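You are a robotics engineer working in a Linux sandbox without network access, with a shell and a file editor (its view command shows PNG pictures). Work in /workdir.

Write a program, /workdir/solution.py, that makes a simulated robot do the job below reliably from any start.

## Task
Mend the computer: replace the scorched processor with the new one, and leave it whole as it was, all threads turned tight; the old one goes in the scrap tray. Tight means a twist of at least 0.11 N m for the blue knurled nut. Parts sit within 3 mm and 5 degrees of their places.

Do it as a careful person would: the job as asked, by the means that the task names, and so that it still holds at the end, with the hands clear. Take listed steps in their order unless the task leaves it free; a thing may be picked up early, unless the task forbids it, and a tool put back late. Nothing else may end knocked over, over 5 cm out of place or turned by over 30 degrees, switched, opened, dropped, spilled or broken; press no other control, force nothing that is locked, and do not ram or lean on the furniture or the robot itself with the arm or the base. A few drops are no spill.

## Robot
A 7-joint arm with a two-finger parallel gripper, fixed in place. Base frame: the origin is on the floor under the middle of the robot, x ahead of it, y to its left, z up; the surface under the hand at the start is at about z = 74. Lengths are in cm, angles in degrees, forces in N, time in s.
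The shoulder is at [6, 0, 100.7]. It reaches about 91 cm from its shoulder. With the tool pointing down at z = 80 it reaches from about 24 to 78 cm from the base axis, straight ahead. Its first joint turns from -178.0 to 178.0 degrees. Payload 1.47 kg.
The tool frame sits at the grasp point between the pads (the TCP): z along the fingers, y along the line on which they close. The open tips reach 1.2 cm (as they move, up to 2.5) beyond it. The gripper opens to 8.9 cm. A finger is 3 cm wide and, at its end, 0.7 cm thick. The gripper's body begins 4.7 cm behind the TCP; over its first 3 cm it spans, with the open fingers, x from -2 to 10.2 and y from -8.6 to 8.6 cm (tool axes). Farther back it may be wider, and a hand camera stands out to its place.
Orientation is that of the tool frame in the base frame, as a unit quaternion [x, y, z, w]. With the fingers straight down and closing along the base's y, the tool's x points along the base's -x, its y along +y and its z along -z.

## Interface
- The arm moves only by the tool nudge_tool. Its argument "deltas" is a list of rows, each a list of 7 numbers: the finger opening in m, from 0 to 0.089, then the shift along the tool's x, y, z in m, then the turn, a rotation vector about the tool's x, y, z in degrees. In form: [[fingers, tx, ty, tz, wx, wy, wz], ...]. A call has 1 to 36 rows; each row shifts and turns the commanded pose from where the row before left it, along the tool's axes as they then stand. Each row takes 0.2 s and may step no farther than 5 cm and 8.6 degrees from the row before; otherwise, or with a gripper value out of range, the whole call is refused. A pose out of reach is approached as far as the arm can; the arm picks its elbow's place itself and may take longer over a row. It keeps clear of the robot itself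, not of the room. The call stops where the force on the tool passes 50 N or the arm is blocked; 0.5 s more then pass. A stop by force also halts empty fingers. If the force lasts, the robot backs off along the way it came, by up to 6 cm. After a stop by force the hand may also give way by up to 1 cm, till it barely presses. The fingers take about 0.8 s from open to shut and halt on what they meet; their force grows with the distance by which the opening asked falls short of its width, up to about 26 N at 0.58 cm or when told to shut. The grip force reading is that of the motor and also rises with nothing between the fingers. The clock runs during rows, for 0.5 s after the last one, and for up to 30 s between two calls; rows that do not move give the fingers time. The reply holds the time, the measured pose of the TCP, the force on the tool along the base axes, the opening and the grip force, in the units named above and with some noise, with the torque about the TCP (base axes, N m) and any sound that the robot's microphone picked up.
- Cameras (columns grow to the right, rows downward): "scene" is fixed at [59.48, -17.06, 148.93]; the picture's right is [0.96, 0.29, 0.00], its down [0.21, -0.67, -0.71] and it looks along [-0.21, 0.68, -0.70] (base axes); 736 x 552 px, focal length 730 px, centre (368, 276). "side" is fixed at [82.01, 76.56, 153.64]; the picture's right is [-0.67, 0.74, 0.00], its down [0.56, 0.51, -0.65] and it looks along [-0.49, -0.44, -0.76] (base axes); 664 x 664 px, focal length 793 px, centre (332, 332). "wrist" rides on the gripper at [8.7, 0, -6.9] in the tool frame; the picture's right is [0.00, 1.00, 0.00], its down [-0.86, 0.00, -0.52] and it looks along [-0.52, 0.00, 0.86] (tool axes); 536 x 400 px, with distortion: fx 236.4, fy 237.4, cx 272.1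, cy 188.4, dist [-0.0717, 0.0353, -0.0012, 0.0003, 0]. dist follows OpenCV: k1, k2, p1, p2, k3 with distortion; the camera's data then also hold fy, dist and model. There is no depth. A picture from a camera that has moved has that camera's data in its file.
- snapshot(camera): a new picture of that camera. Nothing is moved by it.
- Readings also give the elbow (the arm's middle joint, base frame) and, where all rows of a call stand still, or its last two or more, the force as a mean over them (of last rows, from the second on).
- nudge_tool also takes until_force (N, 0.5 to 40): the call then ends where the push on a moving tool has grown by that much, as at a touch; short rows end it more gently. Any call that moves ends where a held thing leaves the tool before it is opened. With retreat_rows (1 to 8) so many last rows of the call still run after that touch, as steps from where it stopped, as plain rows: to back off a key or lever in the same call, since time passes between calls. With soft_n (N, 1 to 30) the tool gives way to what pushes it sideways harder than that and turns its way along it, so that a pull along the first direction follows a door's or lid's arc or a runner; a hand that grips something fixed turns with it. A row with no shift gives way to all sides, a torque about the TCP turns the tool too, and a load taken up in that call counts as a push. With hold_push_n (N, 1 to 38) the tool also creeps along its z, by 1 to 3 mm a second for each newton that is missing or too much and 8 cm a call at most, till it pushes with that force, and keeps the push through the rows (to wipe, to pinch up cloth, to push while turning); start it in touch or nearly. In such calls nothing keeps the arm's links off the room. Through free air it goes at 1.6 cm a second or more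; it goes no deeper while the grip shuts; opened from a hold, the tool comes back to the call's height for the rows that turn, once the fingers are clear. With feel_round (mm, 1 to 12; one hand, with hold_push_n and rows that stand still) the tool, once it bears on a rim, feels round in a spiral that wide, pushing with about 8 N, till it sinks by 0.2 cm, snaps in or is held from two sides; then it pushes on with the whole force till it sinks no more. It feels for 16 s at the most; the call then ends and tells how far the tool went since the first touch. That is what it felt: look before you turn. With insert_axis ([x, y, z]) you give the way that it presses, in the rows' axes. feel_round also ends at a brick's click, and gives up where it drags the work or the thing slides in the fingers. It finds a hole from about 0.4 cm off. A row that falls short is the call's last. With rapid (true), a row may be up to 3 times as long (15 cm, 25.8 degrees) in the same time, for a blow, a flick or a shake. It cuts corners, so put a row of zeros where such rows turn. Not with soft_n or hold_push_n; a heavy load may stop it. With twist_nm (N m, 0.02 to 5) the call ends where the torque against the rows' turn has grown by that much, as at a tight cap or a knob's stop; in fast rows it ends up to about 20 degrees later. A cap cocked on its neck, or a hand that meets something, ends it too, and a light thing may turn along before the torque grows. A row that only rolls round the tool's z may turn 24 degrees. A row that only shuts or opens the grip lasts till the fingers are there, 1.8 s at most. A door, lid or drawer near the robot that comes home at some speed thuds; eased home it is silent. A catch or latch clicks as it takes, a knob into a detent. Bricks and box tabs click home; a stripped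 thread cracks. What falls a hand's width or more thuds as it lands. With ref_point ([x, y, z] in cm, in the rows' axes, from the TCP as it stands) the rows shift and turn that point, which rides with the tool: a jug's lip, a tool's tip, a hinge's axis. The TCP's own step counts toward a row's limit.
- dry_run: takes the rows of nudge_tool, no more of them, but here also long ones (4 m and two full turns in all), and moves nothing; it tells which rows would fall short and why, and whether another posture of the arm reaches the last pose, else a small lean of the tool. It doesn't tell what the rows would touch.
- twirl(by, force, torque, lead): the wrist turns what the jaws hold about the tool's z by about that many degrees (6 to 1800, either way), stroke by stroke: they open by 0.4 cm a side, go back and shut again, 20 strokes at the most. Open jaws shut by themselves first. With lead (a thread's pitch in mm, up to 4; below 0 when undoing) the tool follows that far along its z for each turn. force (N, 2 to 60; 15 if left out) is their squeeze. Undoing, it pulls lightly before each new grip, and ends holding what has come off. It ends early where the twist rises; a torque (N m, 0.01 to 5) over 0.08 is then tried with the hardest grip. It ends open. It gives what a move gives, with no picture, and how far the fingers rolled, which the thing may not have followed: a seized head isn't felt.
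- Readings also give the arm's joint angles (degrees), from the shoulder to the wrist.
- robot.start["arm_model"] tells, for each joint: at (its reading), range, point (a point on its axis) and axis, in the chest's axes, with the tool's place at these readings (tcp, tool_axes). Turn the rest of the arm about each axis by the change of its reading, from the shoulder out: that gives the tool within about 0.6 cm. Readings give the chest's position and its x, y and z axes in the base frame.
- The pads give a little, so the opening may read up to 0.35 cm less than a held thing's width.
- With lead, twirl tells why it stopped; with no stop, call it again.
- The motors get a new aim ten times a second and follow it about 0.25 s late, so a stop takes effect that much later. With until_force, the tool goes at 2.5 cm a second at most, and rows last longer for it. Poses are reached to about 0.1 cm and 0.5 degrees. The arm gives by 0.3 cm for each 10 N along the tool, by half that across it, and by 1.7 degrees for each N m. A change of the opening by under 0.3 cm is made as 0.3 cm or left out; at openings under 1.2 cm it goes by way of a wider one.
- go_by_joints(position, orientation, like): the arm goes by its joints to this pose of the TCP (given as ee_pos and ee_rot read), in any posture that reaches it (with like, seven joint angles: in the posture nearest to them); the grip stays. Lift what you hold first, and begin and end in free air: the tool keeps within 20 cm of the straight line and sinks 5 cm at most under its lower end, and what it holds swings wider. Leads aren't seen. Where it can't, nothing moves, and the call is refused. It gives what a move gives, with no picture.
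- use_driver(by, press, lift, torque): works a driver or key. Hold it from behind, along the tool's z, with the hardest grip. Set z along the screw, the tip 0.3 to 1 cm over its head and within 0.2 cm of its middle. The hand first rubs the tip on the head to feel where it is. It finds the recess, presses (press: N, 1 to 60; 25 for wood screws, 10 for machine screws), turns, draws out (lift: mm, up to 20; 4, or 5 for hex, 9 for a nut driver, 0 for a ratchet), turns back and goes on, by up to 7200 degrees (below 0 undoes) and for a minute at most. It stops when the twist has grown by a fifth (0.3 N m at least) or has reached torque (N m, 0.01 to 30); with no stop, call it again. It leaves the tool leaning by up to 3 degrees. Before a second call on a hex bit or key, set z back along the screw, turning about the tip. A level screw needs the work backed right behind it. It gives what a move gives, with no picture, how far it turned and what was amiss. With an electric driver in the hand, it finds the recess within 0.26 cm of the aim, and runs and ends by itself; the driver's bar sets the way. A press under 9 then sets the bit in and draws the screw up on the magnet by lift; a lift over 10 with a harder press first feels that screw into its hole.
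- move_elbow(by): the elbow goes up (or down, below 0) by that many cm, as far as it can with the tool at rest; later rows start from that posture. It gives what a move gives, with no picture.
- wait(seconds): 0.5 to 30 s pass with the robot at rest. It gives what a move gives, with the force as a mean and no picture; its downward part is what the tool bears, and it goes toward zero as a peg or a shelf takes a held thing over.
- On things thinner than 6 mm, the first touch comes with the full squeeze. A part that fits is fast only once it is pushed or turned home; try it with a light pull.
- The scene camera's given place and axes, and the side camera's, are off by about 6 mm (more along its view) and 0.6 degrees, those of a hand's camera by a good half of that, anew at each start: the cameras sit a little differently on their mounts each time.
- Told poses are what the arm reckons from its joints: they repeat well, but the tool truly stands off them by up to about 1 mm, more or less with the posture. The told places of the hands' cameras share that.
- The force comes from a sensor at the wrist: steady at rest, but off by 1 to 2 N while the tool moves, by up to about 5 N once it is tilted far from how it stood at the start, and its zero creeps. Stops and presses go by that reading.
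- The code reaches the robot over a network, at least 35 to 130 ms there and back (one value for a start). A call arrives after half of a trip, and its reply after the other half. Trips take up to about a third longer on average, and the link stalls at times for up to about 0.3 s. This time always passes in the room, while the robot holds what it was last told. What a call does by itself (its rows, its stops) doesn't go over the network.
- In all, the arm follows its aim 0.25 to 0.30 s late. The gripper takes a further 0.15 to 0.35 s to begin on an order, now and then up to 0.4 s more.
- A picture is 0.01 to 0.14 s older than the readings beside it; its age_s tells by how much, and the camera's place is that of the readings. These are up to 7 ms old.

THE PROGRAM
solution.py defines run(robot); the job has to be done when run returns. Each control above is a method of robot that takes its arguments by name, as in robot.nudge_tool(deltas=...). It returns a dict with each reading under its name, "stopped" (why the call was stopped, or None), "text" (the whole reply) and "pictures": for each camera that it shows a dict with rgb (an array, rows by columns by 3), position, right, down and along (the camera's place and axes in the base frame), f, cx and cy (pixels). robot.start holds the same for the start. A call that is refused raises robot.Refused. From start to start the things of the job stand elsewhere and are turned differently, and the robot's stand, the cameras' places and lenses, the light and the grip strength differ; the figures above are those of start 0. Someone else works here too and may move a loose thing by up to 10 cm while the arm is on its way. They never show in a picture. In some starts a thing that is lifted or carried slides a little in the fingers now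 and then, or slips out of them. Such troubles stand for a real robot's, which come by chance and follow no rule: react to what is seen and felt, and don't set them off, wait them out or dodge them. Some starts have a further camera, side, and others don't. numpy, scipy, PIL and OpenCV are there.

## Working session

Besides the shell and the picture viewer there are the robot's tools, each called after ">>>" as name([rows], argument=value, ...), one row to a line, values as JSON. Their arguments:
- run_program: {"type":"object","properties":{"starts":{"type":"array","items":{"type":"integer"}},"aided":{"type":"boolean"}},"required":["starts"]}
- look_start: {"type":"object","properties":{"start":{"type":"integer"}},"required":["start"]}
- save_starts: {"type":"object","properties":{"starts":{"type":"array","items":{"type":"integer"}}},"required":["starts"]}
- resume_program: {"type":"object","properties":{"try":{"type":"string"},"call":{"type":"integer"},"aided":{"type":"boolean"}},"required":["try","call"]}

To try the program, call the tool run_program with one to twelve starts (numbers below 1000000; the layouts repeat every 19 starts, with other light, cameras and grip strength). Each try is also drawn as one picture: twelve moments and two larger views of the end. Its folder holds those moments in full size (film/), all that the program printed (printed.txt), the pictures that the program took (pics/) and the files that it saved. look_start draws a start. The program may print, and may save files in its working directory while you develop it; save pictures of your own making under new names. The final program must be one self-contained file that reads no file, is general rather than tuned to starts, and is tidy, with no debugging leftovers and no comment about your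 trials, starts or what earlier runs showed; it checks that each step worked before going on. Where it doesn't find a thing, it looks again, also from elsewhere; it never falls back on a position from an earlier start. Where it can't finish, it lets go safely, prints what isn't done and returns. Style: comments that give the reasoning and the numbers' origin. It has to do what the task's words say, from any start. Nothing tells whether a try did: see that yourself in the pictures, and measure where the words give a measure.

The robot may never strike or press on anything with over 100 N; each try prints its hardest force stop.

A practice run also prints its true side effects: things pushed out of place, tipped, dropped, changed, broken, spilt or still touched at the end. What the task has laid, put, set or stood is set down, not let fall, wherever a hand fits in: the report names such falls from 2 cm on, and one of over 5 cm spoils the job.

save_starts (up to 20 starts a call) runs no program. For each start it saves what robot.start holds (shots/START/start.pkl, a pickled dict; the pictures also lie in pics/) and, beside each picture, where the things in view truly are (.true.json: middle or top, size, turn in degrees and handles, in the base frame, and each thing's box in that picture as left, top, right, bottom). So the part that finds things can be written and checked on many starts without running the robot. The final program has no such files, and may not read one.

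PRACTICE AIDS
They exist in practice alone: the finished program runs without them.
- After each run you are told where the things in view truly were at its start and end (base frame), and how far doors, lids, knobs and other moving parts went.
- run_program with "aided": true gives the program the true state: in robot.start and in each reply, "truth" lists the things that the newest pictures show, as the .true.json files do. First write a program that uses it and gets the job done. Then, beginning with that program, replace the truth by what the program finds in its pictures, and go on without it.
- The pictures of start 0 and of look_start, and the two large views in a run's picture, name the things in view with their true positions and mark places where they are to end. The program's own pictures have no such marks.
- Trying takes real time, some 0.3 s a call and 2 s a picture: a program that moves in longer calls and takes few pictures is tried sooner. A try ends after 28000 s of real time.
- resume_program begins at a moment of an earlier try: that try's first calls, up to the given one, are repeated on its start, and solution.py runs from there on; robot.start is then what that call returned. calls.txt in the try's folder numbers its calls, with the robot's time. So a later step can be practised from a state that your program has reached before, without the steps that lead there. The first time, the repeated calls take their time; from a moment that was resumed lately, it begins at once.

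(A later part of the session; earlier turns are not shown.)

```bash
cd /workdir && cat src/e_arm.py src/f_parts.py
```

```text
# ---------------------------------------------------------------- the arm

class Failed(Exception):
    """A step did not work; the text says which."""


class Dropped(Failed):
    """The part has left the fingers."""


def hanging(heading, lean=(0, 0, 0)):
    """Tool axes with the fingers down and the camera toward heading, then leant by a rotation vector."""
    return spin(lean) @ spin(np.multiply.outer(heading, UP)) @ np.diag([1, -1, -1])


def attitude(T):
    """The heading and the lean of a tool pose, or of a stack of them."""
    lean = unit(np.cross(-UP, T[..., :3, 2])) * lean_of(T)[..., None]
    return yaw_of(spin(-lean) @ T[..., :3, :3]), lean


def lean_of(tool):
    return 180 - tilt_of(tool)


class Arm:
    """Moves in the base frame, made of nudge_tool's rows, and the newest readings."""

    def __init__(self, robot):
        self.robot, self.held_width = robot, None
        self._note(robot.start)
        self.asked = min(self.width, 8.89)
        model = robot.start['arm_model']
        shoulder, elbow, wrist, flange = np.array(model['point'], float)[[1, 3, 5, 6]]
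        self.shoulder = shoulder + robot.start['chest position']
        self.span = length(elbow - shoulder) + length(wrist - elbow)
        self.wrist_back = (model['tcp'] - wrist) @ model['axis'][6]
        self.wrist_aside = length(np.cross(flange - wrist, model['axis'][6]))

    def _note(self, reply):
        self.pose = pose(reply['ee_pos'], Rotation.from_quat(reply['ee_rot']).as_matrix())
        self.width, self.roll, self.stopped = reply['grip_width'], reply['joint angles'][6], reply['stopped']
        self.push, self.twist = reply['ft_force'][2], reply['wrist_torque'][2]

    @property
    def z(self):
        return self.pose[2, 3]

    def bearing(self, T):
        return np.degrees(np.arctan2(T[..., 1, 3] - self.shoulder[1], T[..., 0, 3] - self.shoulder[0]))

    def turn_to(self, T):
        """The change of heading that leads to T without passing the last joint's stop, and that joint's angle there."""
        swing = wrap(self.bearing(T) - self.bearing(self.pose))
        roll = wrap(self.roll + swing - attitude(T)[0] + attitude(self.pose)[0])
        return self.roll + swing - roll, roll

    def wrist_at(self, T):
        inward = unit((self.shoulder - T[..., :3, 3]) * (1, 1, 0))
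        aside = np.einsum('...ij,...j->...i', spin(attitude(T)[1]), inward)
        return T[..., :3, 3] - self.wrist_back * T[..., :3, 2] + self.wrist_aside * aside

    def reaches(self, T):
        """Whether the arm can hold T without being stretched, folded up or at the last joint's stop (175 degrees).

        The more the hand leans, the less well that joint's angle is foreseen.
        """
        wrist = self.wrist_at(T)
        return ((length(wrist - self.shoulder) < self.span - 0.8) & (length((wrist - self.shoulder)[..., :2]) > 13)
                & (length(T[..., :2, 3]) > 26) & (np.abs(self.turn_to(T)[1]) < 160 - 0.4 * lean_of(T)))

    def run(self, steps, **options):
        """Make each step (a pose seen from the one before) in one row. Tells whether all were made."""
        rows = [[self.asked / 100, *(S[:3, 3] / 100).tolist(), *spin_of(S[:3, :3]).tolist()] for S in steps]
        for k in range(0, len(rows), 36):
            try:
                self._note(self.robot.nudge_tool(deltas=rows[k:k + 36], **options))
            except self.robot.Refused as refusal:
                raise Failed(f'a move was refused: {refusal}') from refusal
            if self.held_width and (self.width < self.held_width - 0.35 or 'left the tool' in (self.stopped or '')):
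                self.held_width = None
                raise Dropped('it slipped out of the fingers')
            if self.stopped:
                return False
        return True

    def rest(self):
        """Stand still for two rows, which gives a sharp picture and the force as a mean."""
        self.run([np.eye(4)] * 2)

    def follow(self, poses, pace, **options):
        """Go through the poses at pace cm a row, turning by 7 degrees a row at most."""
        poses = np.array([self.pose, *poses])
        turns = Rotation.from_matrix(poses[:, :3, :3])
        cost = np.maximum(length(np.diff(poses[:, :3, 3], axis=0)) / pace, np.degrees((turns[:-1].inv() * turns[1:]).magnitude()) / 7)
        marks = np.r_[0, np.cumsum(cost + 1e-6)]
        at = np.linspace(0, marks[-1], int(np.ceil(marks[-1])) + 1)
        path = pose(np.array([np.interp(at, marks, c) for c in poses[:, :3, 3].T]).T, Slerp(marks, turns)(at).as_matrix())
        return self.run(inverse(path[:-1]) @ path[1:], **options)

    def shift(self, by, pace, **options):
        return self.follow([pose(by) @ self.pose], pace, **options)

    def settle(self, T, within):
        """Get to a pose close by: within so many cm across, and ten times as many degrees.

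        The joints stick by about 0.5 mm and then let go, so that correcting all of an error overshoots.
        """
        self.follow([T], 0.8)
        for tries in range(12):
            error = inverse(self.pose) @ T
            shift, turn = error[:3, 3], spin_of(error[:3, :3])
            if max(length((T - self.pose)[:2, 3]), length(shift) / 4, length(turn) / 12) < within + 0.002 * tries:
                return
            self.run([step(0.5 * np.r_[shift, turn])])

    def feel_to(self, z, pace=0.06, way=UP):
        """Go up or down to a height unless something is in the way. Tells whether it got there.

        The reading is off by up to 2 N in motion, so a touch is taken as 2.5 N and has to come twice at one height.
        """
        sign = np.sign(z - self.z)
        for _ in range(6):
            before = self.z
            if not self.shift((z - self.z) * way, pace, until_force=2.5) and sign * (self.z - before) < 0.12:
                return False
            if sign * (z - self.z) < 0.05 and not self.stopped:
                break
        return not self.stopped

    def feel_height(self, lowest):
        """The height at which the tool begins to bear on something below it, or None."""
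        self.rest()
        free = self.push
        if not self.feel_to(lowest):
            for _ in range(8):
                self.rest()
                if self.push - free > 1.5:
                    return self.z + (self.push - free) * 0.03  # the arm gives 0.3 cm for 10 N
                self.shift(-0.05 * UP, 1)
        return None

    def spin_by(self, angle, pace=24, **options):
        """Roll about the fingers' axis; above 0 is clockwise seen from above."""
        rows = max(1, int(np.ceil(abs(angle) / pace)))
        return self.run([level(0, 0, 0, angle / rows)] * rows, **options)

    def open(self, width):
        self.held_width = None
        if abs(width - self.asked) > 0.01:
            self.asked = width
            self.run([np.eye(4)])

    def shut_on(self, width):
        """Grip with the full force, which takes asking for 0.58 cm less. Tells whether a thing that wide is held."""
        self.open(max(width - 0.75, 0))
        if abs(self.width - width) > 0.35:  # the fingers may begin late
            self.rest()
        self.held_width = self.width if abs(self.width - width) <= 0.35 else None
        return self.held_width is not None


# ---------------------------------------------------------------- room to move

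class Room:
    """A height map of the bench round the case, a metre square."""
    CELL, SIZE = 0.15, 667

    def __init__(self, case, views):
        """The mat is free ground where a picture shows it. Behind it the leaflet leans back, 1.8 up for 1 across."""
        self.table, self.corner = case[2, 3], case[:2, 3] - self.CELL * self.SIZE / 2
        cells = np.arange(self.SIZE) * self.CELL
        points = np.c_[grid(cells, cells) + self.corner, np.full(self.SIZE ** 2, self.table)]
        green = np.max([sample(view.layers['mat'].astype(np.float32), view.project(points)) for view in views], 0) > 0.4
        green = cv2.morphologyEx(np.uint8(green).reshape(self.SIZE, -1), cv2.MORPH_OPEN, np.ones((7, 7)))
        _, labels, stats, _ = cv2.connectedComponentsWithStats(green)
        if len(stats) < 2:
            raise Failed('the mat is not to be seen')
        self.mat = labels == 1 + np.argmax(stats[1:, cv2.CC_STAT_AREA])
        hull = cv2.convexHull(np.argwhere(self.mat)[:, ::-1].astype(np.int32))
        self.shape = Shape([Prism(cv2.approxPolyDP(hull, 4, True)[:, 0] * self.CELL + self.corner, self.table - 0.1, self.table, 'mat')])
        self.beyond = cv2.fillConvexPoly(np.ones_like(green), hull, 0)
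        self.behind = (apply(inverse(case), points)[:, 1] > 0).reshape(green.shape)
        self.near = self.CELL * cv2.distanceTransform(self.beyond, cv2.DIST_L2, 5) < np.where(self.behind, 2, 8)
        self.heights = None

    def cell(self, points):
        return np.clip(np.rint((points[..., :2] - self.corner) / self.CELL), 0, self.SIZE - 1).astype(np.int32)

    def furnish(self, things):
        """Draw these things, and no others, into the map."""
        heights = np.zeros(self.mat.shape, np.float32)
        prisms = [apply(T, np.vstack([p.low, p.high])) for shape, T in things for p in shape.prisms]
        for corners in sorted(prisms, key=lambda c: c[:, 2].max()):
            cv2.fillConvexPoly(heights, cv2.convexHull(self.cell(corners)), float(corners[:, 2].max()))
        off_mat = self.CELL * cv2.distanceTransform(self.beyond * (heights == 0), cv2.DIST_L2, 5)
        self.heights = {0: np.maximum(heights, np.float32(self.table + self.behind * np.minimum(1.8 * off_mat, 27)))}
        return self

    def under(self, points, margin=0):
        """The greatest height within margin cm of each point."""
        if margin not in self.heights:
            size = 2 * round(margin / self.CELL) + 1
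            self.heights[margin] = cv2.dilate(self.heights[0], cv2.getStructuringElement(cv2.MORPH_ELLIPSE, (size, size)))
        cell = self.cell(points)
        return self.heights[margin][cell[..., 1], cell[..., 0]]

    def clearance(self, points, margin):
        """How far a cloud of points (or each of a stack) stays above all that is within margin cm of it."""
        return np.min(points[..., 2] - self.under(points, margin), -1)

    def on_mat(self, points):
        cell = self.cell(points)
        return self.mat[cell[..., 1], cell[..., 0]]

    def near_mat(self, points):
        cell = self.cell(points)
        return self.near[cell[..., 1], cell[..., 0]]

    def route(self, arm, goal, points, margin, low):
        """Tool poses that lead to goal and keep the points (in the tool frame) margin cm off everything.

        It begins and ends with upright legs. A low route hugs the ground and goes round what is tall,
        so that a part has not far to fall.
        """
        start, (heading, lean) = arm.pose, attitude(arm.pose)
        s = np.linspace(0, 1, 49)
        axes = hanging(heading + s * arm.turn_to(goal)[0], lean + np.outer(s, attitude(goal)[1] - lean))
        cloud = np.float32(points @ np.swapaxes(axes, 1, 2))
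        a, b = start[:3, 3], goal[:3, 3]
        detours = [end + apply(spin_about, [(8, 0, 0)])[0] for end in (a, b) for spin_about in TURNS[::3]] if low else []
        best = np.inf, None
        for via in [(a + b) / 2] + detours:
            marks = np.cumsum([0, length((via - a)[:2]) + 1e-6, length((b - via)[:2]) + 1e-6])
            along = s * marks[-1]
            track = np.c_[[np.interp(along, marks, [a[k], via[k], b[k]]) for k in (0, 1)] + [0 * s]].T
            z = margin - self.clearance(cloud + np.float32(track[:, None]), margin)
            z = np.maximum(z, np.interp(s, [0, 0.01, 0.99, 1], [a[2], 0, 0, b[2]]) if low else a[2] + s * (b[2] - a[2]))
            z = np.minimum(np.maximum.accumulate(z), np.maximum.accumulate(z[::-1])[::-1])  # no dips on the way
            z = np.max(z - 2.5 * np.abs(along[:, None] - along), 1)  # no steeper than the lagging arm follows
            track[:, 2] = z
            way = np.vstack([a, track, b])
            cost = length(np.diff(way, axis=0)) @ (1 + 0.3 * (way[1:, 2] - min(a[2], b[2])))
            cost += 100 * np.mean(~arm.reaches(pose(track, axes)))
            best = min(best, (cost, track), key=lambda pair: pair[0])
        return [*pose(best[1], axes), goal]


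TURNS = np.array([level(0, 0, 0, yaw) for yaw in range(0, 360, 10)])


# ---------------------------------------------------------------- parts and ways to hold them

GAP = 1.0  # by which the open fingers are wider than a part
STEEPEST = 60  # lean of the hand at which the wrist comes near the table

# The tool's pose in a part's frame, the width that the fingers meet there, and the
# part's pose over a level floor when it is let go again. usual: it serves to put the part in.
Hold = namedtuple('Hold', 'tool width rest usual')


class Thing:
    """Something on the bench. While it is lost, its pose tells where it was last, if anywhere."""

    def __init__(self, name, shape, least_colour, least_share):
        self.name, self.shape, self.pose, self.lost = name, shape, None, True
        self.least_colour, self.least_share = least_colour, least_share
        self.home = False  # whether it has been left on a seat in the case

    def tidied(self, T, frame):
        """Of the poses that look the same as T, the one to go by."""
        return T

    def shows_in(self, fit):
        return fit.colour >= self.least_colour and fit.share >= self.least_share

    def covers(self, T):
        """Whether a pose lies over this thing's outline."""
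        return bool(np.all(np.abs((inverse(self.pose) @ T)[:2, 3]) < self.shape.corners.max(0)[:2]))


class Part(Thing):
    """A part that is taken out or put in.

    body: half the size of what the fingers can grip. tool: the usual grasp, which also serves half a turn round.
    seat: its place in the case. entry: how far above that it first meets the studs or the socket's posts.
    inside: a height above the seat that it cannot reach unless it has entered. spot: where it waits, seen from the case.
    """

    def __init__(self, name, shape, body, tool, seat, entry, inside, spot):
        super().__init__(name, shape, 0.03, 0.45)
        self.body, self.points = np.array(body), shape.shell()
        self.usual = TURNS[::18] @ tool
        self.seat, self.entry, self.inside, self.spot = seat, entry, inside, spot
        # It lies still when upright, on either side, and upside down.
        self.rests = np.array([pose(body[1 if roll % 180 else 2] * UP, spin([roll, 0, 0])) for roll in (0, 90, -90, 180)])
        # Each way for the fingers to close: axes with y along it, the width, and the corners in x and z of what bears on a pad.
        u, v, z = body
        self.closings = [(np.eye(3), 2 * v, (-u, -z), (u, z)), (spin([0, 0, 90]), 2 * u, (-v, -z), (v, z)),
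                         (spin([90, 0, 0]), 2 * z, (-u, -v), (u, v))]
        self.hold = None  # how it is held
        self.grasp_seen = None  # and what the camera made of that

    def tidied(self, T, frame):
        """A two-eared part is taken to have turned as little as may be."""
        if self.shape in (FAN, BLOCK) and self.pose is not None and T[:3, 0] @ self.pose[:3, 0] < 0:
            return T @ TURNS[18]
        return T

    def random_grasps(self, T, rng, count=40000):
        """Tool poses that come from above to the part lying at T and put enough of a pad on it, for each way to close.

        With them come the width, and a cost for how little of the pad bears (4 square cm are plenty) and how far off the middle.
        """
        for axes, width, low, high in self.closings:
            down = -(T[:3, :3] @ axes)[2]
            if abs(down[1]) > 0.72:  # one finger would have to go beneath the part
                continue
            face, area = grid(*np.linspace(low, high, 21)[1::2].T), np.prod(np.subtract(high, low))
            across, depth = rng.uniform(-1, 1, (2, count)) * (length(face).max() + [[1.2], [0.5]])
            pitch = np.degrees(np.arctan2(down[0], down[2])) + rng.uniform(-STEEPEST, STEEPEST, count)
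            turn = spin(np.outer(pitch, [0, 1, 0])) @ spin(np.outer(rng.choice([0, 180], count), UP))
            x, z = np.moveaxis(face @ turn[:, ::2, ::2], -1, 0)
            padded = (np.abs(x - across[:, None]) < 1.4) & (z < depth[:, None] - 0.05) & (z > depth[:, None] - 3.5)
            bearing, lever = area * padded.mean(1), length(padded @ face) / np.maximum(padded.sum(1), 1)
            tools = pose(axes=axes @ turn) @ pose(np.c_[across, 0 * depth, depth - fingertip(width)])
            enough = bearing > max(0.17, 0.08 * area)
            yield tools[enough], width, (2 - 2 * np.sqrt(np.minimum(bearing / min(area, 4), 1)) + 0.15 * lever)[enough]


class Nut(Part):
    """In the usual grasp the fingertips end 3 mm above the fan. The pads bear on a strip of the round head."""

    def __init__(self, side):
        super().__init__('blue nut', NUT, (1.28, 1.28, 0.75), pose((0, 0, 2.0), hanging(180)), NUT_SEATS[side], 1.05, 0.72, ((-2.5, 2.5)[side], -18))
        self.closings = [(T[:3, :3], 2.56, (-0.4, -0.2), (0.4, 0.73)) for T in TURNS[:18:3]]
        self.closings += [(spin([90, 0, 0]), 1.5, (-0.5, -0.5), (0.5, 0.5))]

    def tidied(self, T, frame):
        """Its u is the level axis to turn it upright about; upside down, the one that lets the hand lean along the mat."""
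        axis = T[:3, 2]
        u = np.cross(UP, axis) if abs(axis[2]) < 0.98 else frame[:3, int(axis[2] < 0)]
        u = unit(u - (u @ axis) * axis)
        return pose(T[:3, 3], np.c_[u, np.cross(axis, u), axis])


def fan():
    return Part('fan', FAN, (2.5, 2.5, 0.9), pose((0, 0, 1.68), hanging(180)), FAN_SEAT, 1.5, 0.9, (-7.5, -14.5))


def block():
    return Part('cooling block', BLOCK, (2.5, 2.5, 1.7), pose((0, 0, 1.08), hanging(180)), BLOCK_SEAT, 6.0, 5.4, (7.5, -14.5))


def chip(name, shape):
    """The gap between the socket's posts is narrower than a finger, so the hand leans by 15 degrees and
    dips one corner of each fingertip into it: to half way down the chip's side, clear of the socket below."""
    axes = hanging(180) @ spin([0, 15, 0])
    tool = pose((0.85, 0, -0.17) - axes @ (-1.5, 0, fingertip(4.0)), axes)
    return Part(name, shape, (2.0, 2.0, 0.275), tool, CHIP_SEAT, 0.27, 0.08, (0, -14))


def way_out(tool):
    """The steepest way up that slides the open fingers along what is between them, scaled to rise by 1."""
    way = UP - tool[2, 1] * tool[:3, 1]
    return way / way[2]


class Planner:
    """Chooses how to take a part and where to lay it, in a room furnished with all else."""

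    def __init__(self, arm, room, part, rng):
        self.arm, self.room, self.part, self.rng = arm, room, part, rng

    def hand_fits(self, T, tool, width, margin):
        """Whether the open hand can come to the part lying at T, and leave again, margin cm off all else."""
        at = T @ tool
        poses = pose(np.outer([0, 0.7, 1.5, 2.5, 3.5, 4.5], way_out(at))) @ at
        wrist = self.arm.wrist_at(at) + TURNS[::4, :3, 0] * 4 - 9 * UP  # its housing and the room that it needs to swing
        if (self.room.clearance(apply(poses, hand_points(round(width + GAP, 1))), margin).min() < 0.03
                or self.room.clearance(wrist, margin) < 0):
            return False
        return self.slides_off(T, tool, width)

    def slides_off(self, T, tool, width):
        """Whether the fingers miss the rest of the part, such as its ears."""
        at = T @ tool
        poses = pose(np.outer([0, 1, 2, 3, 4.5], way_out(at))) @ at
        points = apply(inverse(poses) @ T, self.part.points)
        return (hand_shape(round(width + GAP, 1)).outside(points).min() > 0.15
                and hand_shape(round(width + 0.5, 1)).outside(points[0]).min() > 0.15)

    def usual_hold(self, T, heading):
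        """The usual hold with the camera most nearly toward a heading, or None if the part lies badly for it."""
        part, width = self.part, 2 * self.part.body[1]
        for tool in part.usual[np.argsort(np.abs(wrap(attitude(T @ part.usual)[0] - heading)))]:
            if tilt_of(T) < 2 and self.arm.reaches(T @ tool) and self.hand_fits(T, tool, width, 0.15):
                return Hold(tool, width, part.rests[0], True)
        return None

    def any_hold(self, T):
        """The best hold on a part that has fallen, to lay it down as nearly upright as one move can; or None.

        The hand can turn a part by about a quarter turn, so one that is upside down goes by way of its side.
        Where a fingertip would reach the floor first, the part is let go up to 1.2 cm above it.
        """
        part, options = self.part, []
        for tools, width, cost in part.random_grasps(T, self.rng):
            corners, up = hand_shape(round(width + GAP, 1)).corners, T @ tools
            fit = (lean_of(up) < STEEPEST) & self.arm.reaches(up)
            fit[fit] = self.room.clearance(apply(up[fit], corners), 0.15) > 0.08
            tools, cost = tools[fit], cost[fit] + 0.5 * (lean_of(up[fit]) / STEEPEST) ** 2
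            for rest in part.rests:
                down = rest @ tools
                fall = np.maximum(0.1 - apply(down, corners)[..., 2].min(1, initial=0.1), 0)
                total = cost + tilt_of(rest) / 30 + fall + 0.5 * (lean_of(down) / STEEPEST) ** 2
                for k in np.flatnonzero((lean_of(down) < STEEPEST) & (np.abs(down[:, 2, 1]) < 0.05) & (fall < 1.2)):
                    hold = Hold(tools[k], width, raised(rest, fall[k]), False)
                    options += [(total[k], hold, 0.45), (total[k] + 0.5, hold, 0.15)]
        for _, hold, margin in sorted(options, key=lambda option: option[0]):
            if self.hand_fits(T, hold.tool, hold.width, margin) and self.slides_off(hold.rest, hold.tool, hold.width):
                return hold
        return None

    def free_spots(self, spots, floor, yaw):
        """Poses at which to let the held part go, roomy ones first: for each turn from yaw, the first spot that will do."""
        part, room, hold = self.part, self.room, self.part.hold
        for margin in (0.9, 0.3) if tilt_of(hold.rest) < 2 else (3.0, 0.9, 0.3):
            for turn in sorted(range(-150, 181, 30), key=abs):
                poses = pose(spots + floor * UP, spin([0, 0, yaw + turn])) @ hold.rest
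                poses = poses[self.arm.reaches(poses @ hold.tool)]
                poses = poses[room.under(apply(poses, part.points), margin).max(1) < floor + 0.05]
                if floor == room.table:
                    poses = poses[room.on_mat(apply(poses, part.shape.corners)).all(1)]
                yield from islice((T for T in poses if self.hand_fits(T, hold.tool, hold.width, min(margin, 0.9))), 1)

    def leads_on(self, T):
        """Whether a part that is let go at T can be taken up again: by the usual hold, or to turn it further upright."""
        T = raised(T, -self.room.clearance(apply(T, self.part.shape.corners), 0))
        if tilt_of(T) < 2:
            return self.usual_hold(T, 0) is not None
        hold = self.any_hold(T)
        return hold is not None and tilt_of(hold.rest) < tilt_of(T) - 45
```

```bash
cd /workdir && cat src/g_bench.py
```

```text
# ---------------------------------------------------------------- the bench

TABLE = 74.0  # as told; it is felt more exactly before any work
HIGH = 16  # above the table the TCP is clear of all on the mat, even of a part that stands on end in the case


class Bench:
    """Where the things are, and how to get about among them."""

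    def __init__(self, robot):
        self.robot, self.arm = robot, Arm(robot)
        self.cameras = {name: told_camera(picture) for name, picture in robot.start['pictures'].items()}
        self.mount = inverse(self.arm.pose) @ self.cameras.pop('wrist')
        self.case, self.tray = Thing('case', CASE, 0.0, 0.5), Thing('scrap tray', TRAY, 0.3, 0.3)
        self.carrier = Thing('carrier', CARRIER, 0.0, 0.4)
        self.nuts, self.fan, self.block = [Nut(0), Nut(1)], fan(), block()
        self.old, self.new = chip('scorched processor', SCORCHED), chip('new processor', CHIP)
        self.old.rests = self.old.rests[[0, 3]]  # in the tray it may lie either way up
        self.parts = [*self.nuts, self.fan, self.block, self.old, self.new]
        self.things = [self.case, self.tray, self.carrier, *self.parts]
        self.frame = None  # the case's first pose, which is square to the mat
        self.room = self.held = None

    # ------------------------------------------------------------ moving

    def known(self, *but):
        return [(thing.shape, thing.pose) for thing in self.things if not thing.lost and thing not in but]

    def hand(self):
        """Points all over the hand and what it holds."""
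        points = hand_points(round(self.arm.width, 1))
        return np.vstack([points, apply(inverse(self.held.hold.tool), self.held.points)]) if self.held else points

    def go(self, goal):
        """Take the hand to a pose, clear of all that is known; with a part in it, low and more slowly."""
        if self.room is None:  # nothing is known yet, but the hand stays above all that is on the bench
            heading, s = attitude(self.arm.pose)[0], np.linspace(0, 1, 25)
            path = pose(self.arm.pose[:3, 3] + np.outer(s, (goal - self.arm.pose)[:3, 3]), hanging(heading + s * self.arm.turn_to(goal)[0]))
        else:
            room = self.room.furnish(self.known(self.held))
            path = room.route(self.arm, goal, self.hand(), 1.1 if self.held else 1.5, self.held is not None)
        if not self.arm.follow(path, 1.3 if self.held else 2.5) or length((goal - self.arm.pose)[:3, 3]) > 0.7:
            raise Failed('the hand did not get to its place')

    def above(self, point, z, heading):
        """A pose for looking down on a point: higher if need be, and drawn in toward the shoulder if out of reach."""
        inward = unit((self.arm.shoulder - point) * (1, 1, 0))
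        poses = pose(np.r_[point[:2], z] + np.outer([0, -3, -6, *range(2, 30, 2), -9, -12], inward), hanging(heading))
        if self.room:
            poses[:, 2, 3] += np.maximum(1.6 - self.room.furnish(self.known()).clearance(apply(poses, self.hand()), 1.5), 0)
        return poses[np.argmax(self.arm.reaches(poses))]

    @property
    def headings(self):
        """Camera to the left of the case, behind it, and to its right. In front it would be at the last joint's stop."""
        return yaw_of(self.frame) + np.array([180, 90, 0])

    # ------------------------------------------------------------ seeing

    def picture(self, camera='wrist'):
        """The hand camera's pose is taken from the tool's, which its own told place strays from by up to 1 mm."""
        if camera != 'wrist':
            return View(self.robot.snapshot(camera=camera)['pictures'][camera], self.cameras[camera])
        self.arm.rest()
        tool = self.arm.pose
        if self.held:
            self.held.pose = tool @ inverse(self.held.hold.tool)
        return View(self.robot.snapshot(camera=camera)['pictures'][camera], tool @ self.mount, tool, self.arm.width)

    def views_of(self, point, z):
        """Pictures from three sides, beginning with the side that the camera is nearer to."""
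        self.arm.open(8.89)
        first, last = (abs(self.arm.turn_to(pose(point, hanging(heading)))[0]) for heading in self.headings[::2])
        views = []
        for heading in self.headings[::1 if first < last else -1]:
            self.go(self.above(point, z, heading))
            views.append(self.picture())
        return views

    def overview(self):
        """The whole mat from 28 cm up, which is above the leaflet."""
        self.go(self.above(self.frame[:3, 3], self.frame[2, 3] + 28, self.headings[1]))
        self.arm.open(8.89)
        return self.picture()

    def evidence(self, thing, views):
        others = self.known(thing) + [(self.room.shape, pose())]
        return [Evidence(view, thing.shape, others) for view in views]

    def note(self, thing, T):
        """Note where a thing is; what lies in or on it has gone along."""
        if thing.pose is not None and thing not in self.parts:
            for part in self.parts:
                if part.pose is not None and part is not self.held and thing.covers(part.pose):
                    part.pose = T @ inverse(thing.pose) @ part.pose
        thing.pose, thing.lost = thing.tidied(T, self.frame), False

    def look(self, thing, views, spread=(0.3, 0.3, 0, 0, 0, 3)):
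        """Bring a thing's pose up to date. Tells whether it was seen about where it should be; if not, it is lost."""
        fit = Fit(self.evidence(thing, views), thing.pose, freedom(thing.pose, spread))
        if thing.shows_in(fit):
            self.note(thing, fit.pose)
        else:
            thing.lost = True
        return not thing.lost

    def has_moved(self, thing, view):
        """Whether a picture shows a thing somewhere else, or its place empty. One that is hidden has not moved."""
        evidence = self.evidence(thing, [view])
        fit = Fit(evidence, thing.pose, freedom(thing.pose, (0.6, 0.6, 0, 0, 0, 4)))
        if thing.shows_in(fit):
            return length((fit.pose - thing.pose)[:3, 3]) > 0.6
        return evidence[0].colour(thing.pose[None])[0] < -0.1

    def check_bench(self):
        """Look over the bench, and find whatever has fallen or has been moved."""
        view = self.overview()
        for thing in self.things:
            if thing.lost or (not thing.home and self.has_moved(thing, view)):
                self.find(thing)

    # ------------------------------------------------------------ searching

    def places(self, centre, radius, spacing):
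        offsets = grid(*[np.arange(-radius, radius + 0.1, spacing)] * 2)
        offsets = offsets[length(offsets) <= radius]
        return np.c_[offsets + centre[:2], np.zeros(len(offsets))]

    def haunts(self, thing, centre, radius):
        """Where a thing's middle may be: on the mat or near it, and a part also on top of the other things."""
        room, places = self.room.furnish(self.known(thing)), self.places(centre, radius, 0.8)
        places = places[room.near_mat(places)]
        places[:, 2] = room.under(places) + thing.body[2] if thing in self.parts else room.table + 1
        return places

    def search(self, thing, views, centre, radius):
        """The best fit of a thing at a point or round it, however it lies."""
        evidence, places = self.evidence(thing, views), self.haunts(thing, centre, radius)
        likely = likely_places(evidence, places, 3) + [places[np.argmin(length((places - centre)[:, :2]))]]
        if thing not in self.parts:
            return hunt(evidence, likely, raised(TURNS, -1), (0.7, 0.7, 0, 0, 0, 4), 4)[0]
        fits = hunt(evidence, likely, TURNS, (0.7, 0.7, 0.1, 1, 1, 4), 4)
        props = self.room.under(places, 3)  # a part's middle can be high only where there is something to lean on
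        places = np.vstack([(places + by * UP)[places[:, 2] + by < props + 3] for by in (0, 1.5, 3.5, 6)])
        turns = (TURNS[:, None] @ pose(axes=thing.rests[:, :3, :3])).reshape(-1, 4, 4)
        fits += hunt(evidence, likely_places(evidence, places, 3) + likely[-1:], turns, (0.7, 0.7, 0.8, 15, 15, 6), 8)
        return max(fits, key=lambda fit: (self.can_lie(thing, fit.pose), fit.score))

    def can_lie(self, part, T):
        """Whether a part at T would rest on something without being sunk into it."""
        def gaps(points):
            return np.min([shape.outside(apply(inverse(at) @ T, points)) for shape, at in self.known(part)]
                          + [apply(T, points)[:, 2] - self.room.table], 0)

        return gaps(part.points).min() < 0.5 and np.mean(gaps(0.7 * part.points) < 0) < 0.2

    def leads(self, thing):
        """Where to look for a thing: where it was last, where its colours show from afar, then all over the mat."""
        if thing.pose is not None:
            yield thing.pose[:3, 3]
        for look in (self.overview, lambda: self.picture('scene')):
            yield from likely_places(self.evidence(thing, [look()]), self.haunts(thing, self.frame[:3, 3], 42), 2)
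        yield from apply(self.frame, [(u, v, 0) for v in (-13, 5) for u in (-20, 0, 20)])

    def find(self, thing):
        """Follow the leads till a close look leaves no doubt; else take the likeliest of what they led to.

        Things in the case that look like a part, such as a port for a processor, show little colour of their own.
        """
        thing.lost, fits = True, []
        for point in self.leads(thing):
            fit = self.search(thing, self.views_of(point, self.room.table + HIGH), point, 14)
            if thing.shows_in(fit):
                fit = self.examine(thing, fit.pose, self.close_views(thing, fit.pose))
            if thing.shows_in(fit) and (thing not in self.parts or self.can_lie(thing, fit.pose)):
                fits.append(fit)
                if thing not in self.parts or (fit.colour > 0.3 and fit.score > 2):
                    break
        if not fits:
            raise Failed(f'the {thing.name} was not found')
        T = max(fits, key=lambda fit: fit.score).pose
        self.note(thing, self.laid_flat(thing, T) if thing in self.parts else T)

    def close_views(self, thing, T):
        return self.views_of(T[:3, 3], apply(T, thing.shape.corners)[:, 2].max() + 6)

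    def examine(self, thing, T, views):
        """The best fit near T. A part is also tried upside down and by quarter turns, which its outline hardly tells."""
        evidence = self.evidence(thing, views)
        if thing not in self.parts:
            return Fit(evidence, T, freedom(T, (0.3, 0.3, 0, 0, 0, 2)))
        variants = [T @ turn @ pose(axes=spin([roll, 0, 0])) for roll in (0, 180) for turn in TURNS[::9]]
        return max((Fit(evidence, T, freedom(T, (0.3, 0.3, 0.3, 5, 5, 5))) for T in variants), key=lambda fit: fit.score)

    def laid_flat(self, part, T):
        """A part's pose, set right if it is within the pictures' error of lying flat on what is under it."""
        room = self.room.furnish(self.known(part))
        rest = part.rests[np.argmax(part.rests[:, 2, :3] @ T[2, :3])]
        off = T @ inverse(rest)
        flat = level(*T[:2, 3], room.under(T[:3, 3]), yaw_of(off)) @ rest
        if tilt_of(off) < 7 and abs(flat[2, 3] - T[2, 3]) < 0.25 and room.clearance(apply(flat, part.points), 0) > -0.1:
            return flat
        return T

    # ------------------------------------------------------------ the first look

    def first_views(self):
        """Pictures in which the computer may show: the fixed cameras', then the hand's from all along the bench."""
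        for camera in self.cameras:
            yield self.picture(camera)
        for bearing in self.arm.bearing(self.arm.pose) + np.array([0, -30, -60, 30, 60]):
            self.go(pose(apply(level(*self.arm.shoulder[:2], TABLE, bearing), [(48, 0, 34)])[0], hanging(bearing)))
            yield self.picture()

    def spot_computer(self, view):
        places = self.places(self.arm.shoulder, 80, 1.5) + (TABLE + 2.5) * UP
        evidence = [Evidence(view, COMPUTER, [])]
        fit = hunt(evidence, likely_places(evidence, places, 4), raised(TURNS, -2.5), (1, 1, 0.3, 0, 0, 4), 6)[0]
        return fit.pose if fit.share > 0.6 and fit.outline > 0.5 else None

    def meet_computer(self):
        """Find the computer, and use it to true up the wrist camera."""
        for view in self.first_views():
            self.frame = self.spot_computer(view)
            if self.frame is None:
                continue
            views, seen_at = [], []
            for u, v, z, side in ((0, 0, 28, 1), (5, 0, 15, 2), (0, -4, 16, 1), (-6, 0, 15, 0)):
                self.go(self.above(apply(self.frame, [(u, v, 0)])[0], self.frame[2, 3] + z, self.headings[side]))
                views.append(self.picture())
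                fit = Fit([Evidence(views[-1], COMPUTER, [])], self.frame, freedom(self.frame, (0.7, 0.7, 0.5, 0.7, 0.7, 1.5)))
                if fit.share < 0.55:
                    break
                seen_at.append(fit.pose)
                self.frame = level(*fit.pose[:3, 3], yaw_of(fit.pose))
            else:
                self.frame = calibrate(views, COMPUTER, seen_at)[1]
                self.mount, self.frame = calibrate(views, COMPUTER, seen_at, self.feel_table())
                for view in views:
                    view.camera = view.tool @ self.mount
                return views
        raise Failed('the computer was not found')

    def feel_table(self):
        """The table's height as the arm reckons it: the fingertips first bear on a nut 9.9 cm above it."""
        top = self.frame @ NUT_SEATS[0] @ pose((0, 0, 0.75 + fingertip(1.4)), hanging(180))
        self.arm.open(1.4)
        self.arm.follow([raised(top, 1.2)], 1.5)
        z = self.arm.feel_height(top[2, 3] - 1.2)
        self.arm.shift(3 * UP, 1.5)
        if z is None:
            raise Failed('the nut was not felt')
        return z - fingertip(1.4) - 9.9

    def survey(self):
        """Get to know the bench. The computer also trues up the scene camera."""
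        views = self.meet_computer()
        self.note(self.case, self.frame)
        for part in self.parts[:-1]:
            self.note(part, self.frame @ part.seat)
            part.home = True
        scene = self.picture('scene')
        fit = Fit([Evidence(scene, COMPUTER, [])], self.frame, freedom(self.frame, (1, 1, 0.3, 0.3, 0.3, 1)))
        self.cameras['scene'] = scene.camera = self.frame @ inverse(fit.pose) @ scene.camera
        self.room = Room(self.frame, views + [scene])
        for thing in (self.tray, self.carrier):
            fit = self.search(thing, views[:1], self.frame[:3, 3], 40)
            self.note(thing, fit.pose) if thing.shows_in(fit) else self.find(thing)
        self.new.pose = raised(self.carrier.pose, 2.08)  # on the carrier's foam, which is the first place to look
```

```bash
cd /workdir && cat src/h_job.py dev/hooks.py dev/lg.sh
```

```text
# ---------------------------------------------------------------- the job

PITCH = 0.08  # of the studs' thread; a nut sits on a little over six turns of it
STROKE = 240  # what the last joint turns at a time, 55 degrees short of each stop
TIGHT = 0.11  # N m, as asked


class Job(Bench):
    def __init__(self, robot):
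        super().__init__(robot)
        self.rng = np.random.default_rng(0)
        self.tight = self.done = False

    # ------------------------------------------------------------ taking up and putting down

    def planner(self, part):
        return Planner(self.arm, self.room.furnish(self.known(part)), part, self.rng)

    def hold_for(self, part):
        planner = self.planner(part)
        return planner.usual_hold(part.pose, self.headings[0]) or planner.any_hold(part.pose)

    def pick(self, part, hold):
        """Grip a part, after a last look at it from just above, and lift it free."""
        if hold is None:
            part.lost = True
            raise Failed(f'the {part.name} cannot be gripped where it lies')
        way = way_out(part.pose @ hold.tool)
        self.arm.open(hold.width + GAP)
        self.go(pose(4.5 * way) @ part.pose @ hold.tool)
        if not self.look(part, [self.picture()]):
            raise Failed(f'the {part.name} is not where it was')
        tool = part.pose @ hold.tool
        self.arm.settle(pose((2 * part.body[2] + 0.3 if hold.usual else 4.5) * way) @ tool, 0.05)
        if not (self.arm.feel_to(tool[2, 3], 0.25, way) and self.arm.shut_on(hold.width)):
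            part.lost = True
            raise Failed(f'the fingers missed the {part.name}')
        # The fingers push the part to the middle, but leave it as high and as far along as it was.
        self.take(part, hold._replace(tool=hold.tool @ pose((inverse(tool) @ self.arm.pose)[:3, 3] * (1, 0, 1))))
        self.lift()

    def take(self, part, hold):
        self.held, part.hold, part.home = part, hold, False
        part.grasp_seen = self.see_grasp(self.picture(), hold.tool, 1)

    def lift(self):
        """Draw the held part straight up, off the studs or out of the socket; 10 N would not lift the case."""
        points = apply(self.arm.pose @ inverse(self.held.hold.tool), self.held.points)
        rise = 0.4 - self.room.furnish(self.known(self.held)).clearance(points, 0.15)
        if rise > 0.05 and not self.arm.shift(rise * UP, 0.5, until_force=10):
            raise Failed(f'the {self.held.name} is stuck')

    def let_go(self):
        """Open the fingers and draw them off."""
        if self.held:
            self.held.pose, self.held = self.arm.pose @ inverse(self.held.hold.tool), None
        if self.arm.asked < self.arm.width - 0.2 or self.arm.held_width:
            self.arm.open(min(self.arm.width + GAP, 8.89))
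        self.arm.shift(4.5 * way_out(self.arm.pose), 1.0)

    def see_grasp(self, view, tool, doubt):
        """The tool's pose in the held part's frame as a picture has it, or None."""
        part, T = self.held, view.tool @ inverse(tool)
        spread = np.array([0.15 * doubt, 0.04, 0.3 * doubt, 0.5, 2 * doubt ** 2, 0.7])
        fit = Fit(self.evidence(part, [view]), T, freedom(T, spread, view.tool[:3, :3]))
        return inverse(fit.pose) @ view.tool if part.shows_in(fit) else None

    def check_grip(self, view):
        """See whether the part has slid or tipped between the pads.

        One picture at close range tells a change better than it tells the pose itself, so only the change is used.
        """
        part = self.held
        if part.grasp_seen is None:
            return
        for doubt in (1, 2.5):
            seen = self.see_grasp(view, part.grasp_seen, doubt)
            if seen is not None:
                change = seen @ inverse(part.grasp_seen)
                if length(change[:3, 3]) > 0.2 or tilt_of(change) > 2.5:
                    part.hold, part.grasp_seen = part.hold._replace(tool=change @ part.hold.tool), seen
                    part.pose = view.tool @ inverse(part.hold.tool)
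                return

    def spot_for(self, part, point, radius, floor):
        """Where to let the held part go: as near to a point as there is room, and turned as little as may be."""
        spots, planner = self.places(point, radius, 1.0), self.planner(part)
        spots = spots[np.argsort(length((spots - point)[:, :2]))]
        yaw = yaw_of(self.arm.pose @ inverse(part.hold.rest @ part.hold.tool))
        simple = part.hold.usual or part is self.old
        options = list(islice(planner.free_spots(spots, floor, yaw), 1 if simple else 12))
        if not options:
            raise Failed(f'there is no room to put the {part.name} down')
        return next((T for T in options if simple or planner.leads_on(T)), options[0])

    def set_down(self, part, T, into=None):
        """Lower the held part till it bears on a level floor, let go, and see how it lies."""
        self.go(raised(T @ part.hold.tool, 1.3))
        view = self.picture()
        self.check_grip(view)
        if into and self.has_moved(into, view):
            into.lost = True
            raise Failed(f'the {into.name} has been moved')
        tool = T @ part.hold.tool
        self.arm.follow([raised(tool, 1.2)], 0.5)
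        self.arm.feel_to(tool[2, 3] - 0.6, 0.08)
        self.let_go()
        self.note(part, T)
        part.lost = not (part.hold.usual and self.look(part, [self.picture()]))

    def lay_aside(self, part):
        self.set_down(part, self.spot_for(part, apply(self.frame, [(*part.spot, 0)])[0], 18, self.room.table))

    def check_case(self, views):
        if not self.look(self.case, views, (0.2, 0.2, 0, 0, 0, 1)):
            raise Failed('the case is not where it was')

    def insert(self, part):
        """Bring the held part down onto its studs or into its socket, and let go.

        The play is half a millimetre, so a miss is tried again, after a new look and a little to each side.
        """
        self.go(raised(self.case.pose @ part.seat @ part.hold.tool, part.entry + 1.2))
        for aside in np.array([(0, 0), (0, 0), (1, 0), (-1, 0), (0, 1), (0, -1)]) * 0.07:
            view = self.picture()
            self.check_grip(view)
            self.check_case([view])
            T = self.case.pose @ level(*aside, 0) @ part.seat @ part.hold.tool
            self.arm.settle(raised(T, part.entry + 0.3), 0.025)
            if self.arm.feel_to(T[2, 3] + part.inside):
                if part.inside > 1:
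                    self.arm.feel_to(T[2, 3] + 0.4, 0.3)
                self.arm.feel_to(T[2, 3] - 0.3)
                self.held, part.home, part.pose = None, True, self.case.pose @ part.seat
                return
            self.arm.shift((T[2, 3] + part.entry + 1.2 - self.arm.z) * UP, 0.5)
        raise Failed(f'the {part.name} did not go in')

    def sits_right(self, part):
        """Whether a close look shows a part on its seat, well within the 3 mm and 5 degrees that are allowed."""
        views = self.close_views(part, part.pose)
        self.check_case(views)
        fit = self.examine(part, part.pose, views)
        off = inverse(self.case.pose @ part.seat) @ part.tidied(fit.pose, self.frame)
        return part.shows_in(fit) and length(off[:3, 3]) < 0.25 and tilt_of(off) < 3.5 and (part in self.nuts or abs(yaw_of(off)) < 4)

    # ------------------------------------------------------------ threads

    def straddle(self, nut):
        """Bring the open fingers round a nut on its stud. Gives the TCP's place for that nut when it is tight."""
        self.arm.open(2 * nut.body[1] + GAP)
        self.go(raised(self.case.pose @ nut.seat @ nut.usual[0], 4.5))
        self.check_case([self.picture()])
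        T = self.case.pose @ nut.seat @ nut.usual[0]
        self.arm.settle(raised(T, 2.3), 0.05)
        if not self.arm.feel_to(T[2, 3] + 0.2, 0.25):
            raise Failed('something is in the way of the fingers')
        return T[:3, 3]

    def regrip(self, nut, roll, place):
        """Open, turn the last joint back to an angle, and grip the nut anew. Gives the torque reading without load."""
        self.arm.open(2 * nut.body[1] + GAP)
        self.arm.spin_by(roll - self.arm.roll)
        self.arm.follow([pose(place, hanging(attitude(self.arm.pose)[0]))], 1)
        idle = self.arm.twist
        if not self.arm.shut_on(2 * nut.body[1]):
            nut.home, nut.lost = False, True
            raise Failed('a nut is not on its stud')
        return idle

    def unscrew(self, nut):
        """Turn a nut off its stud; it ends in the hand. From the fifth turn on, a light pull tells whether it is free."""
        self.tight, place = False, self.straddle(nut)
        for stroke in range(15):
            self.regrip(nut, STROKE / 2, place + min(stroke, 9) * STROKE / 360 * PITCH * UP)
            self.arm.spin_by(-STROKE)
            if stroke >= 7 and self.arm.feel_to(self.arm.z + 0.5, 0.1):
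                self.take(nut, Hold(nut.usual[0], 2 * nut.body[1], nut.rests[0], True))
                self.lift()
                return
        raise Failed('a nut did not come off')

    def run_on(self, nut):
        """Turn a nut from the start of its thread to just short of the fan, which one nut alone would tip."""
        place = (self.case.pose @ nut.seat @ nut.usual[0])[:3, 3]
        for stroke in range(9):
            self.regrip(nut, -STROKE / 2, place + (0.5 - stroke * STROKE / 360 * PITCH) * UP)
            self.arm.shift(-0.05 * UP, 1)  # about 1.5 N, for the thread to catch
            if not self.arm.spin_by(STROKE, twist_nm=0.12):
                break

    def twist_home(self, nut):
        """Turn a nut by two strokes at most. Tells whether it has taken a twist of a quarter more than is asked.

        Once it bears, the twist grows by 0.01 N m a degree, so the last of it is made in small steps and read at rest.
        """
        place, most = self.straddle(nut), 0
        for _ in range(2):
            idle = self.regrip(nut, -STROKE / 2, place)
            if not self.arm.spin_by(STROKE, 7, twist_nm=0.09):
                for _ in range(8):
                    self.arm.spin_by(4)
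                    most = max(most, self.arm.twist - idle)
                    if most > 1.6 * TIGHT:
                        break
                if most > 1.25 * TIGHT:
                    break
        self.let_go()
        return most > 1.25 * TIGHT

    # ------------------------------------------------------------ the steps

    def take_out(self, part, hold=None):
        """Take a part from where it is: the scorched processor to the tray, any other to the mat."""
        if part.home and part in self.nuts:
            self.unscrew(part)
        else:
            self.pick(part, hold or self.hold_for(part))
        if part is self.old:
            self.set_down(part, self.spot_for(part, self.tray.pose[:3, 3], 4, self.room.table + 0.4), self.tray)
        else:
            self.lay_aside(part)

    def put_in(self, part):
        """Fit a part, once the one that it covers is seen to sit right. One that lies badly is first laid straight."""
        fitted = [other for other in (self.new, self.block, self.fan, *self.nuts) if other.home]
        if fitted and fitted[-1] not in self.nuts and not self.sits_right(fitted[-1]):
            fitted[-1].lost = True
            raise Failed(f'the {fitted[-1].name} does not sit right')
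        hold = self.hold_for(part)
        if hold is None or not hold.usual:
            self.take_out(part, hold)
            return
        self.pick(part, hold)
        self.insert(part)
        if part in self.nuts:
            self.run_on(part)
        self.let_go()

    def tighten(self):
        """Tighten the nuts in turn, till each has held its twist after the other's last turning; then look at them."""
        held = 0
        for nut in self.nuts * 8:
            held = held + 1 if self.twist_home(nut) else 0
            if held == 3:
                break
        for nut in self.nuts:
            if not self.sits_right(nut):
                self.take_out(nut)
                raise Failed('a nut did not go all the way down')
        if held < 3:
            raise Failed('the nuts did not get tight')
        self.tight = True

    @property
    def scrapped(self):
        old = self.old
        return (not old.lost and not self.tray.lost and old is not self.held
                and self.tray.covers(old.pose) and old.pose[2, 3] < self.room.table + 2.3)

    def left_to_do(self):
        return ([] if self.scrapped else ['put the scorched processor in the scrap tray']) + \
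            [f'fit the {part.name}' for part in (self.new, self.block, self.fan, *self.nuts) if not part.home] + \
            ([] if self.tight else ['tighten the nuts'])

    def advance(self):
        """Do the next step, going by how things lie.

        What has fallen into the case comes out first; if the stack is in the way of that, the stack comes off.
        """
        for part in self.parts:
            part.home &= not part.lost
        self.check_bench()
        strays = [part for part in self.parts if not part.home and self.case.covers(part.pose)]
        for part in strays:
            hold = self.hold_for(part)
            if hold:
                self.take_out(part, hold)
                return
        fitted = [part for part in (*self.nuts, self.fan, self.block) if part.home]
        missing = [part for part in (self.new, self.block, self.fan, *self.nuts) if not part.home]
        if fitted and (strays or self.old.home):
            self.take_out(fitted[0])
        elif strays or not self.scrapped:
            self.take_out((strays + [self.old])[0])
        elif missing:
            self.put_in(missing[0])
        elif not self.tight:
            self.tighten()
        else:
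            self.done = True

    def free_hand(self):
        """After a mishap: lay down what is still held, if need be right below, and rise clear of what may have fallen."""
        part = self.held
        if part:
            try:
                if self.arm.held_width:
                    self.lift()
                    self.lay_aside(part)
            except Failed:
                if self.arm.held_width:
                    with suppress(Failed):
                        self.arm.feel_to(self.room.table, 0.15)
            part.lost = part.lost or self.held is not None
        self.let_go()
        self.arm.shift(max(TABLE + HIGH - self.arm.z, 0) * UP, 1.5)

    def mend(self):
        """The job has a dozen steps; a mishap costs a few more. Six mishaps in a row end it."""
        mishaps = 0
        for _ in range(60):
            try:
                self.advance() if self.room else self.survey()
                mishaps = 0
            except Failed as mishap:
                print(f'Mishap: {mishap}.')
                mishaps += 1
                with suppress(Failed):
                    self.free_hand()
            if self.done or mishaps == 6:
                break


def run(robot):
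    job = Job(robot)
    job.mend()
    left = job.left_to_do()
    print('Not done: ' + '; '.join(left) + '.' if left else 'Done: the new processor is in, and both nuts are tight.')


# ================= development hooks (not part of the program)
import pickle as _pk, time as _tm, traceback as _tb
_LOG=open('log.txt','w'); _SH=[]; _ST={}
def _log(*a): print(*a,file=_LOG); _LOG.flush()
def _f(x,n=2): return np.round(np.asarray(x,float),n).tolist()
_NAMES={id(NUT):('nut',['blue knurled nut']),id(FAN):('fan',['processor fan']),id(BLOCK):('block',['finned cooling block']),id(CHIP):('chip',['new processor']),id(SCORCHED):('old',['scorched processor']),
 id(CASE):('case',['open computer case']),id(COMPUTER):('comp',['open computer case']),id(TRAY):('tray',['scrap tray']),id(CARRIER):('carrier',['processor carrier'])}
def _err(shape,T):
    c=[t for t in _ST.get('truth') or [] if t['name'] in _NAMES[id(shape)][1] and 'centre' in t]
    if not c: return ''
    t=min(c,key=lambda t:length(np.array(t['centre'])-T[:3,3])); d=T[:3,3]-t['centre']
    return f"err {_f(d if shape in (NUT,FAN,BLOCK,CHIP,SCORCHED) else d[:2])} yaw {wrap(yaw_of(T)-t['yaw']):.1f} ttilt {t['tilt']}"
def _short(t): return '' if not t else t.replace('stopped in row','@').replace('the force on the tool changed by as much as was asked','touch')[:90]
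class _R:
    def __init__(s,r): s.r=r; s.start=r.start; s.Refused=r.Refused; s.n=0; s.t=r.start['time_s']
    def nudge_tool(s,**k):
        r=s.r.nudge_tool(**k); s.n+=1; s.t=r['time_s']; s.last=r
        o={a:b for a,b in k.items() if a!='deltas'}
        if o or r['stopped'] or _ST.get('verbose') or (_ST.get('tag')=='twist_home' and k['deltas'][0][6]==4) or 'sound' in r['text'] or 'hear' in r['text']: _log(f"   #{s.n} t{s.t:.0f} rows {len(k['deltas'])} {o} p{r['ee_pos']} F{r['ft_force']} T{r['wrist_torque'][2]} w{r['grip_width']} g{r['grasp_force']} j7 {r['joint angles'][6]}",_short(r['stopped']),*[l for l in r['text'].split('\n') if 'sound' in l or 'hear' in l])
        return r
    def snapshot(s,camera):
        r=s.r.snapshot(camera=camera); s.n+=1; t=r.get('truth'); _ST['truth']=t['things'] if isinstance(t,dict) else t
        j=_ST['job']; _SH.append(dict(tag=_ST.get('tag',''),cam=camera,pic=r['pictures'][camera],p=j.arm.pose[:3,3],R=j.arm.pose[:3,:3],w=j.arm.width,truth=_ST['truth'],camera=j.arm.pose@j.mount if camera=='wrist' else j.cameras[camera],
            lost=[k for k,x in enumerate(j.things) if x.lost],known={k:x.pose for k,x in enumerate([j.case,j.tray,j.carrier,*j.parts])},held=j.parts.index(j.held)+3 if j.held else None))
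        return r
    def __getattr__(s,a): s.n+=1; return getattr(s.r,a)
_fit0=Fit.__init__
def _fit1(s,ev,T,steps):
    _fit0(s,ev,T,steps); sh=ev[0].shape; d=inverse(T)@s.pose
    if _ST.get('ex') is not None: _ST['ex'].append(s)
    elif not _ST.get('hunt'): _log(f"  fit[{len(_SH)-1}] {_NAMES[id(sh)][0]} c{s.colour:.2f} o{s.outline:.2f} s{s.share:.2f} moved {_f(d[:3,3])} {_f(spin_of(d[:3,:3]),1)}",_err(sh,s.pose))
Fit.__init__=_fit1
_hunt0=hunt
def hunt(ev,*a,**k):
    _ST['hunt']=1; t=_tm.time(); R=_hunt0(ev,*a,**k); _ST['hunt']=0
    for s in R[:3]: _log(f"  hunt[{len(_SH)-1}] {_NAMES[id(ev[0].shape)][0]} c{s.colour:.2f} o{s.outline:.2f} s{s.share:.2f} at {_f(s.pose[:3,3],1)} tilt {tilt_of(s.pose):.0f}",_err(ev[0].shape,s.pose),'%.1fs'%(_tm.time()-t))
    return R
def _wrap(name):
    f=getattr(Job,name)
    def g(s,*a,**k):
        _ST['tag']=name; _log(f"{name} {a[0].name if a and hasattr(a[0],'name') else ''} #{s.robot.n} t{s.robot.t:.0f}")
        try: return f(s,*a,**k)
        except (Failed,Dropped) as e:
            if not getattr(e,'seen',0): e.seen=1; _log(f"!! {type(e).__name__} in {name}: {e} #{s.robot.n} p{_f(s.arm.pose[:3,3],1)}"); print(f"[{name} {a[0].name if a and hasattr(a[0],'name') else ''} #{s.robot.n}]",end=' ')
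            raise
    setattr(Job,name,g)
for _n in 'survey feel_table find pick set_down insert unscrew run_on twist_home overview free_hand sits_right'.split():
    if hasattr(Job,_n): _wrap(_n)
_any0=Planner.any_hold
def _any1(s,T):
    t=_tm.time(); h=_any0(s,T); _log(f"  any_hold tilt {tilt_of(T):.0f} ->", h and f"w{h.width} rest tilt {tilt_of(h.rest):.0f} z {h.rest[2,3]:.2f} lean up {lean_of(T@h.tool):.0f} down {lean_of(h.rest@h.tool):.0f} tip {_f(apply(h.tool,[(0,0,fingertip(h.width))])[0])}",'%.1fs'%(_tm.time()-t)); return h
Planner.any_hold=_any1
_ex0=Bench.examine
def _ex1(s,thing,T,views):
    _ST['ex']=F=[]; r=_ex0(s,thing,T,views); _ST['ex']=None; F.sort(key=lambda f:-f.score); f=F[0]; d=inverse(T)@f.pose
    _log(f"  exam[{len(_SH)-1}] {thing.name} c{f.colour:.2f} o{f.outline:.2f} s{f.share:.2f} scores {_f([x.score for x in F])} moved {_f(d[:3,3])} {_f(spin_of(d[:3,:3]),1)} z {f.pose[2,3]:.2f} tilt {tilt_of(f.pose):.0f}",_err(thing.shape,f.pose)); return r
Bench.examine=_ex1
_set0=Arm.settle
def _set1(s,T,w):
    n=s.robot.n; _set0(s,T,w); _log(f"  settle {s.robot.n-n} calls left {_f((T-s.pose)[:3,3])} {_f(spin_of(s.pose[:3,:3].T@T[:3,:3]),1)} target {_f(T[:3,3])}")
Arm.settle=_set1
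_job0=Job.__init__
def _job1(s,r): _ST['job']=s; _job0(s,r)
Job.__init__=_job1
_run0=run
def run(robot):
    r=_R(robot)
    try: _run0(r)
    except Exception: _log(_tb.format_exc()); print(_tb.format_exc()[-200:])
    finally:
        _log('fix',_f(_ST['job'].mount[:3,3]),'table',_ST['job'].room and _ST['job'].room.table); print('calls',r.n,'time',r.t); _pk.dump(_SH,open('shots.pkl','wb'))
#!/bin/bash
# lg.sh RUN START_PATTERN N  : condensed log
sed -n "/$2/,\$p" /workdir/runs/$1/log.txt | sed -E "s/\{'until_force': ([0-9.]+)\}/uf\1/; s/\{'twist_nm': ([0-9.]+)\}/tw\1/; s/, /,/g; s/ ttilt 0//; s/ t[0-9]+ rows/ r/; s/^ +/ /" | cut -c1-${4:-140} | head -${3:-60}
```

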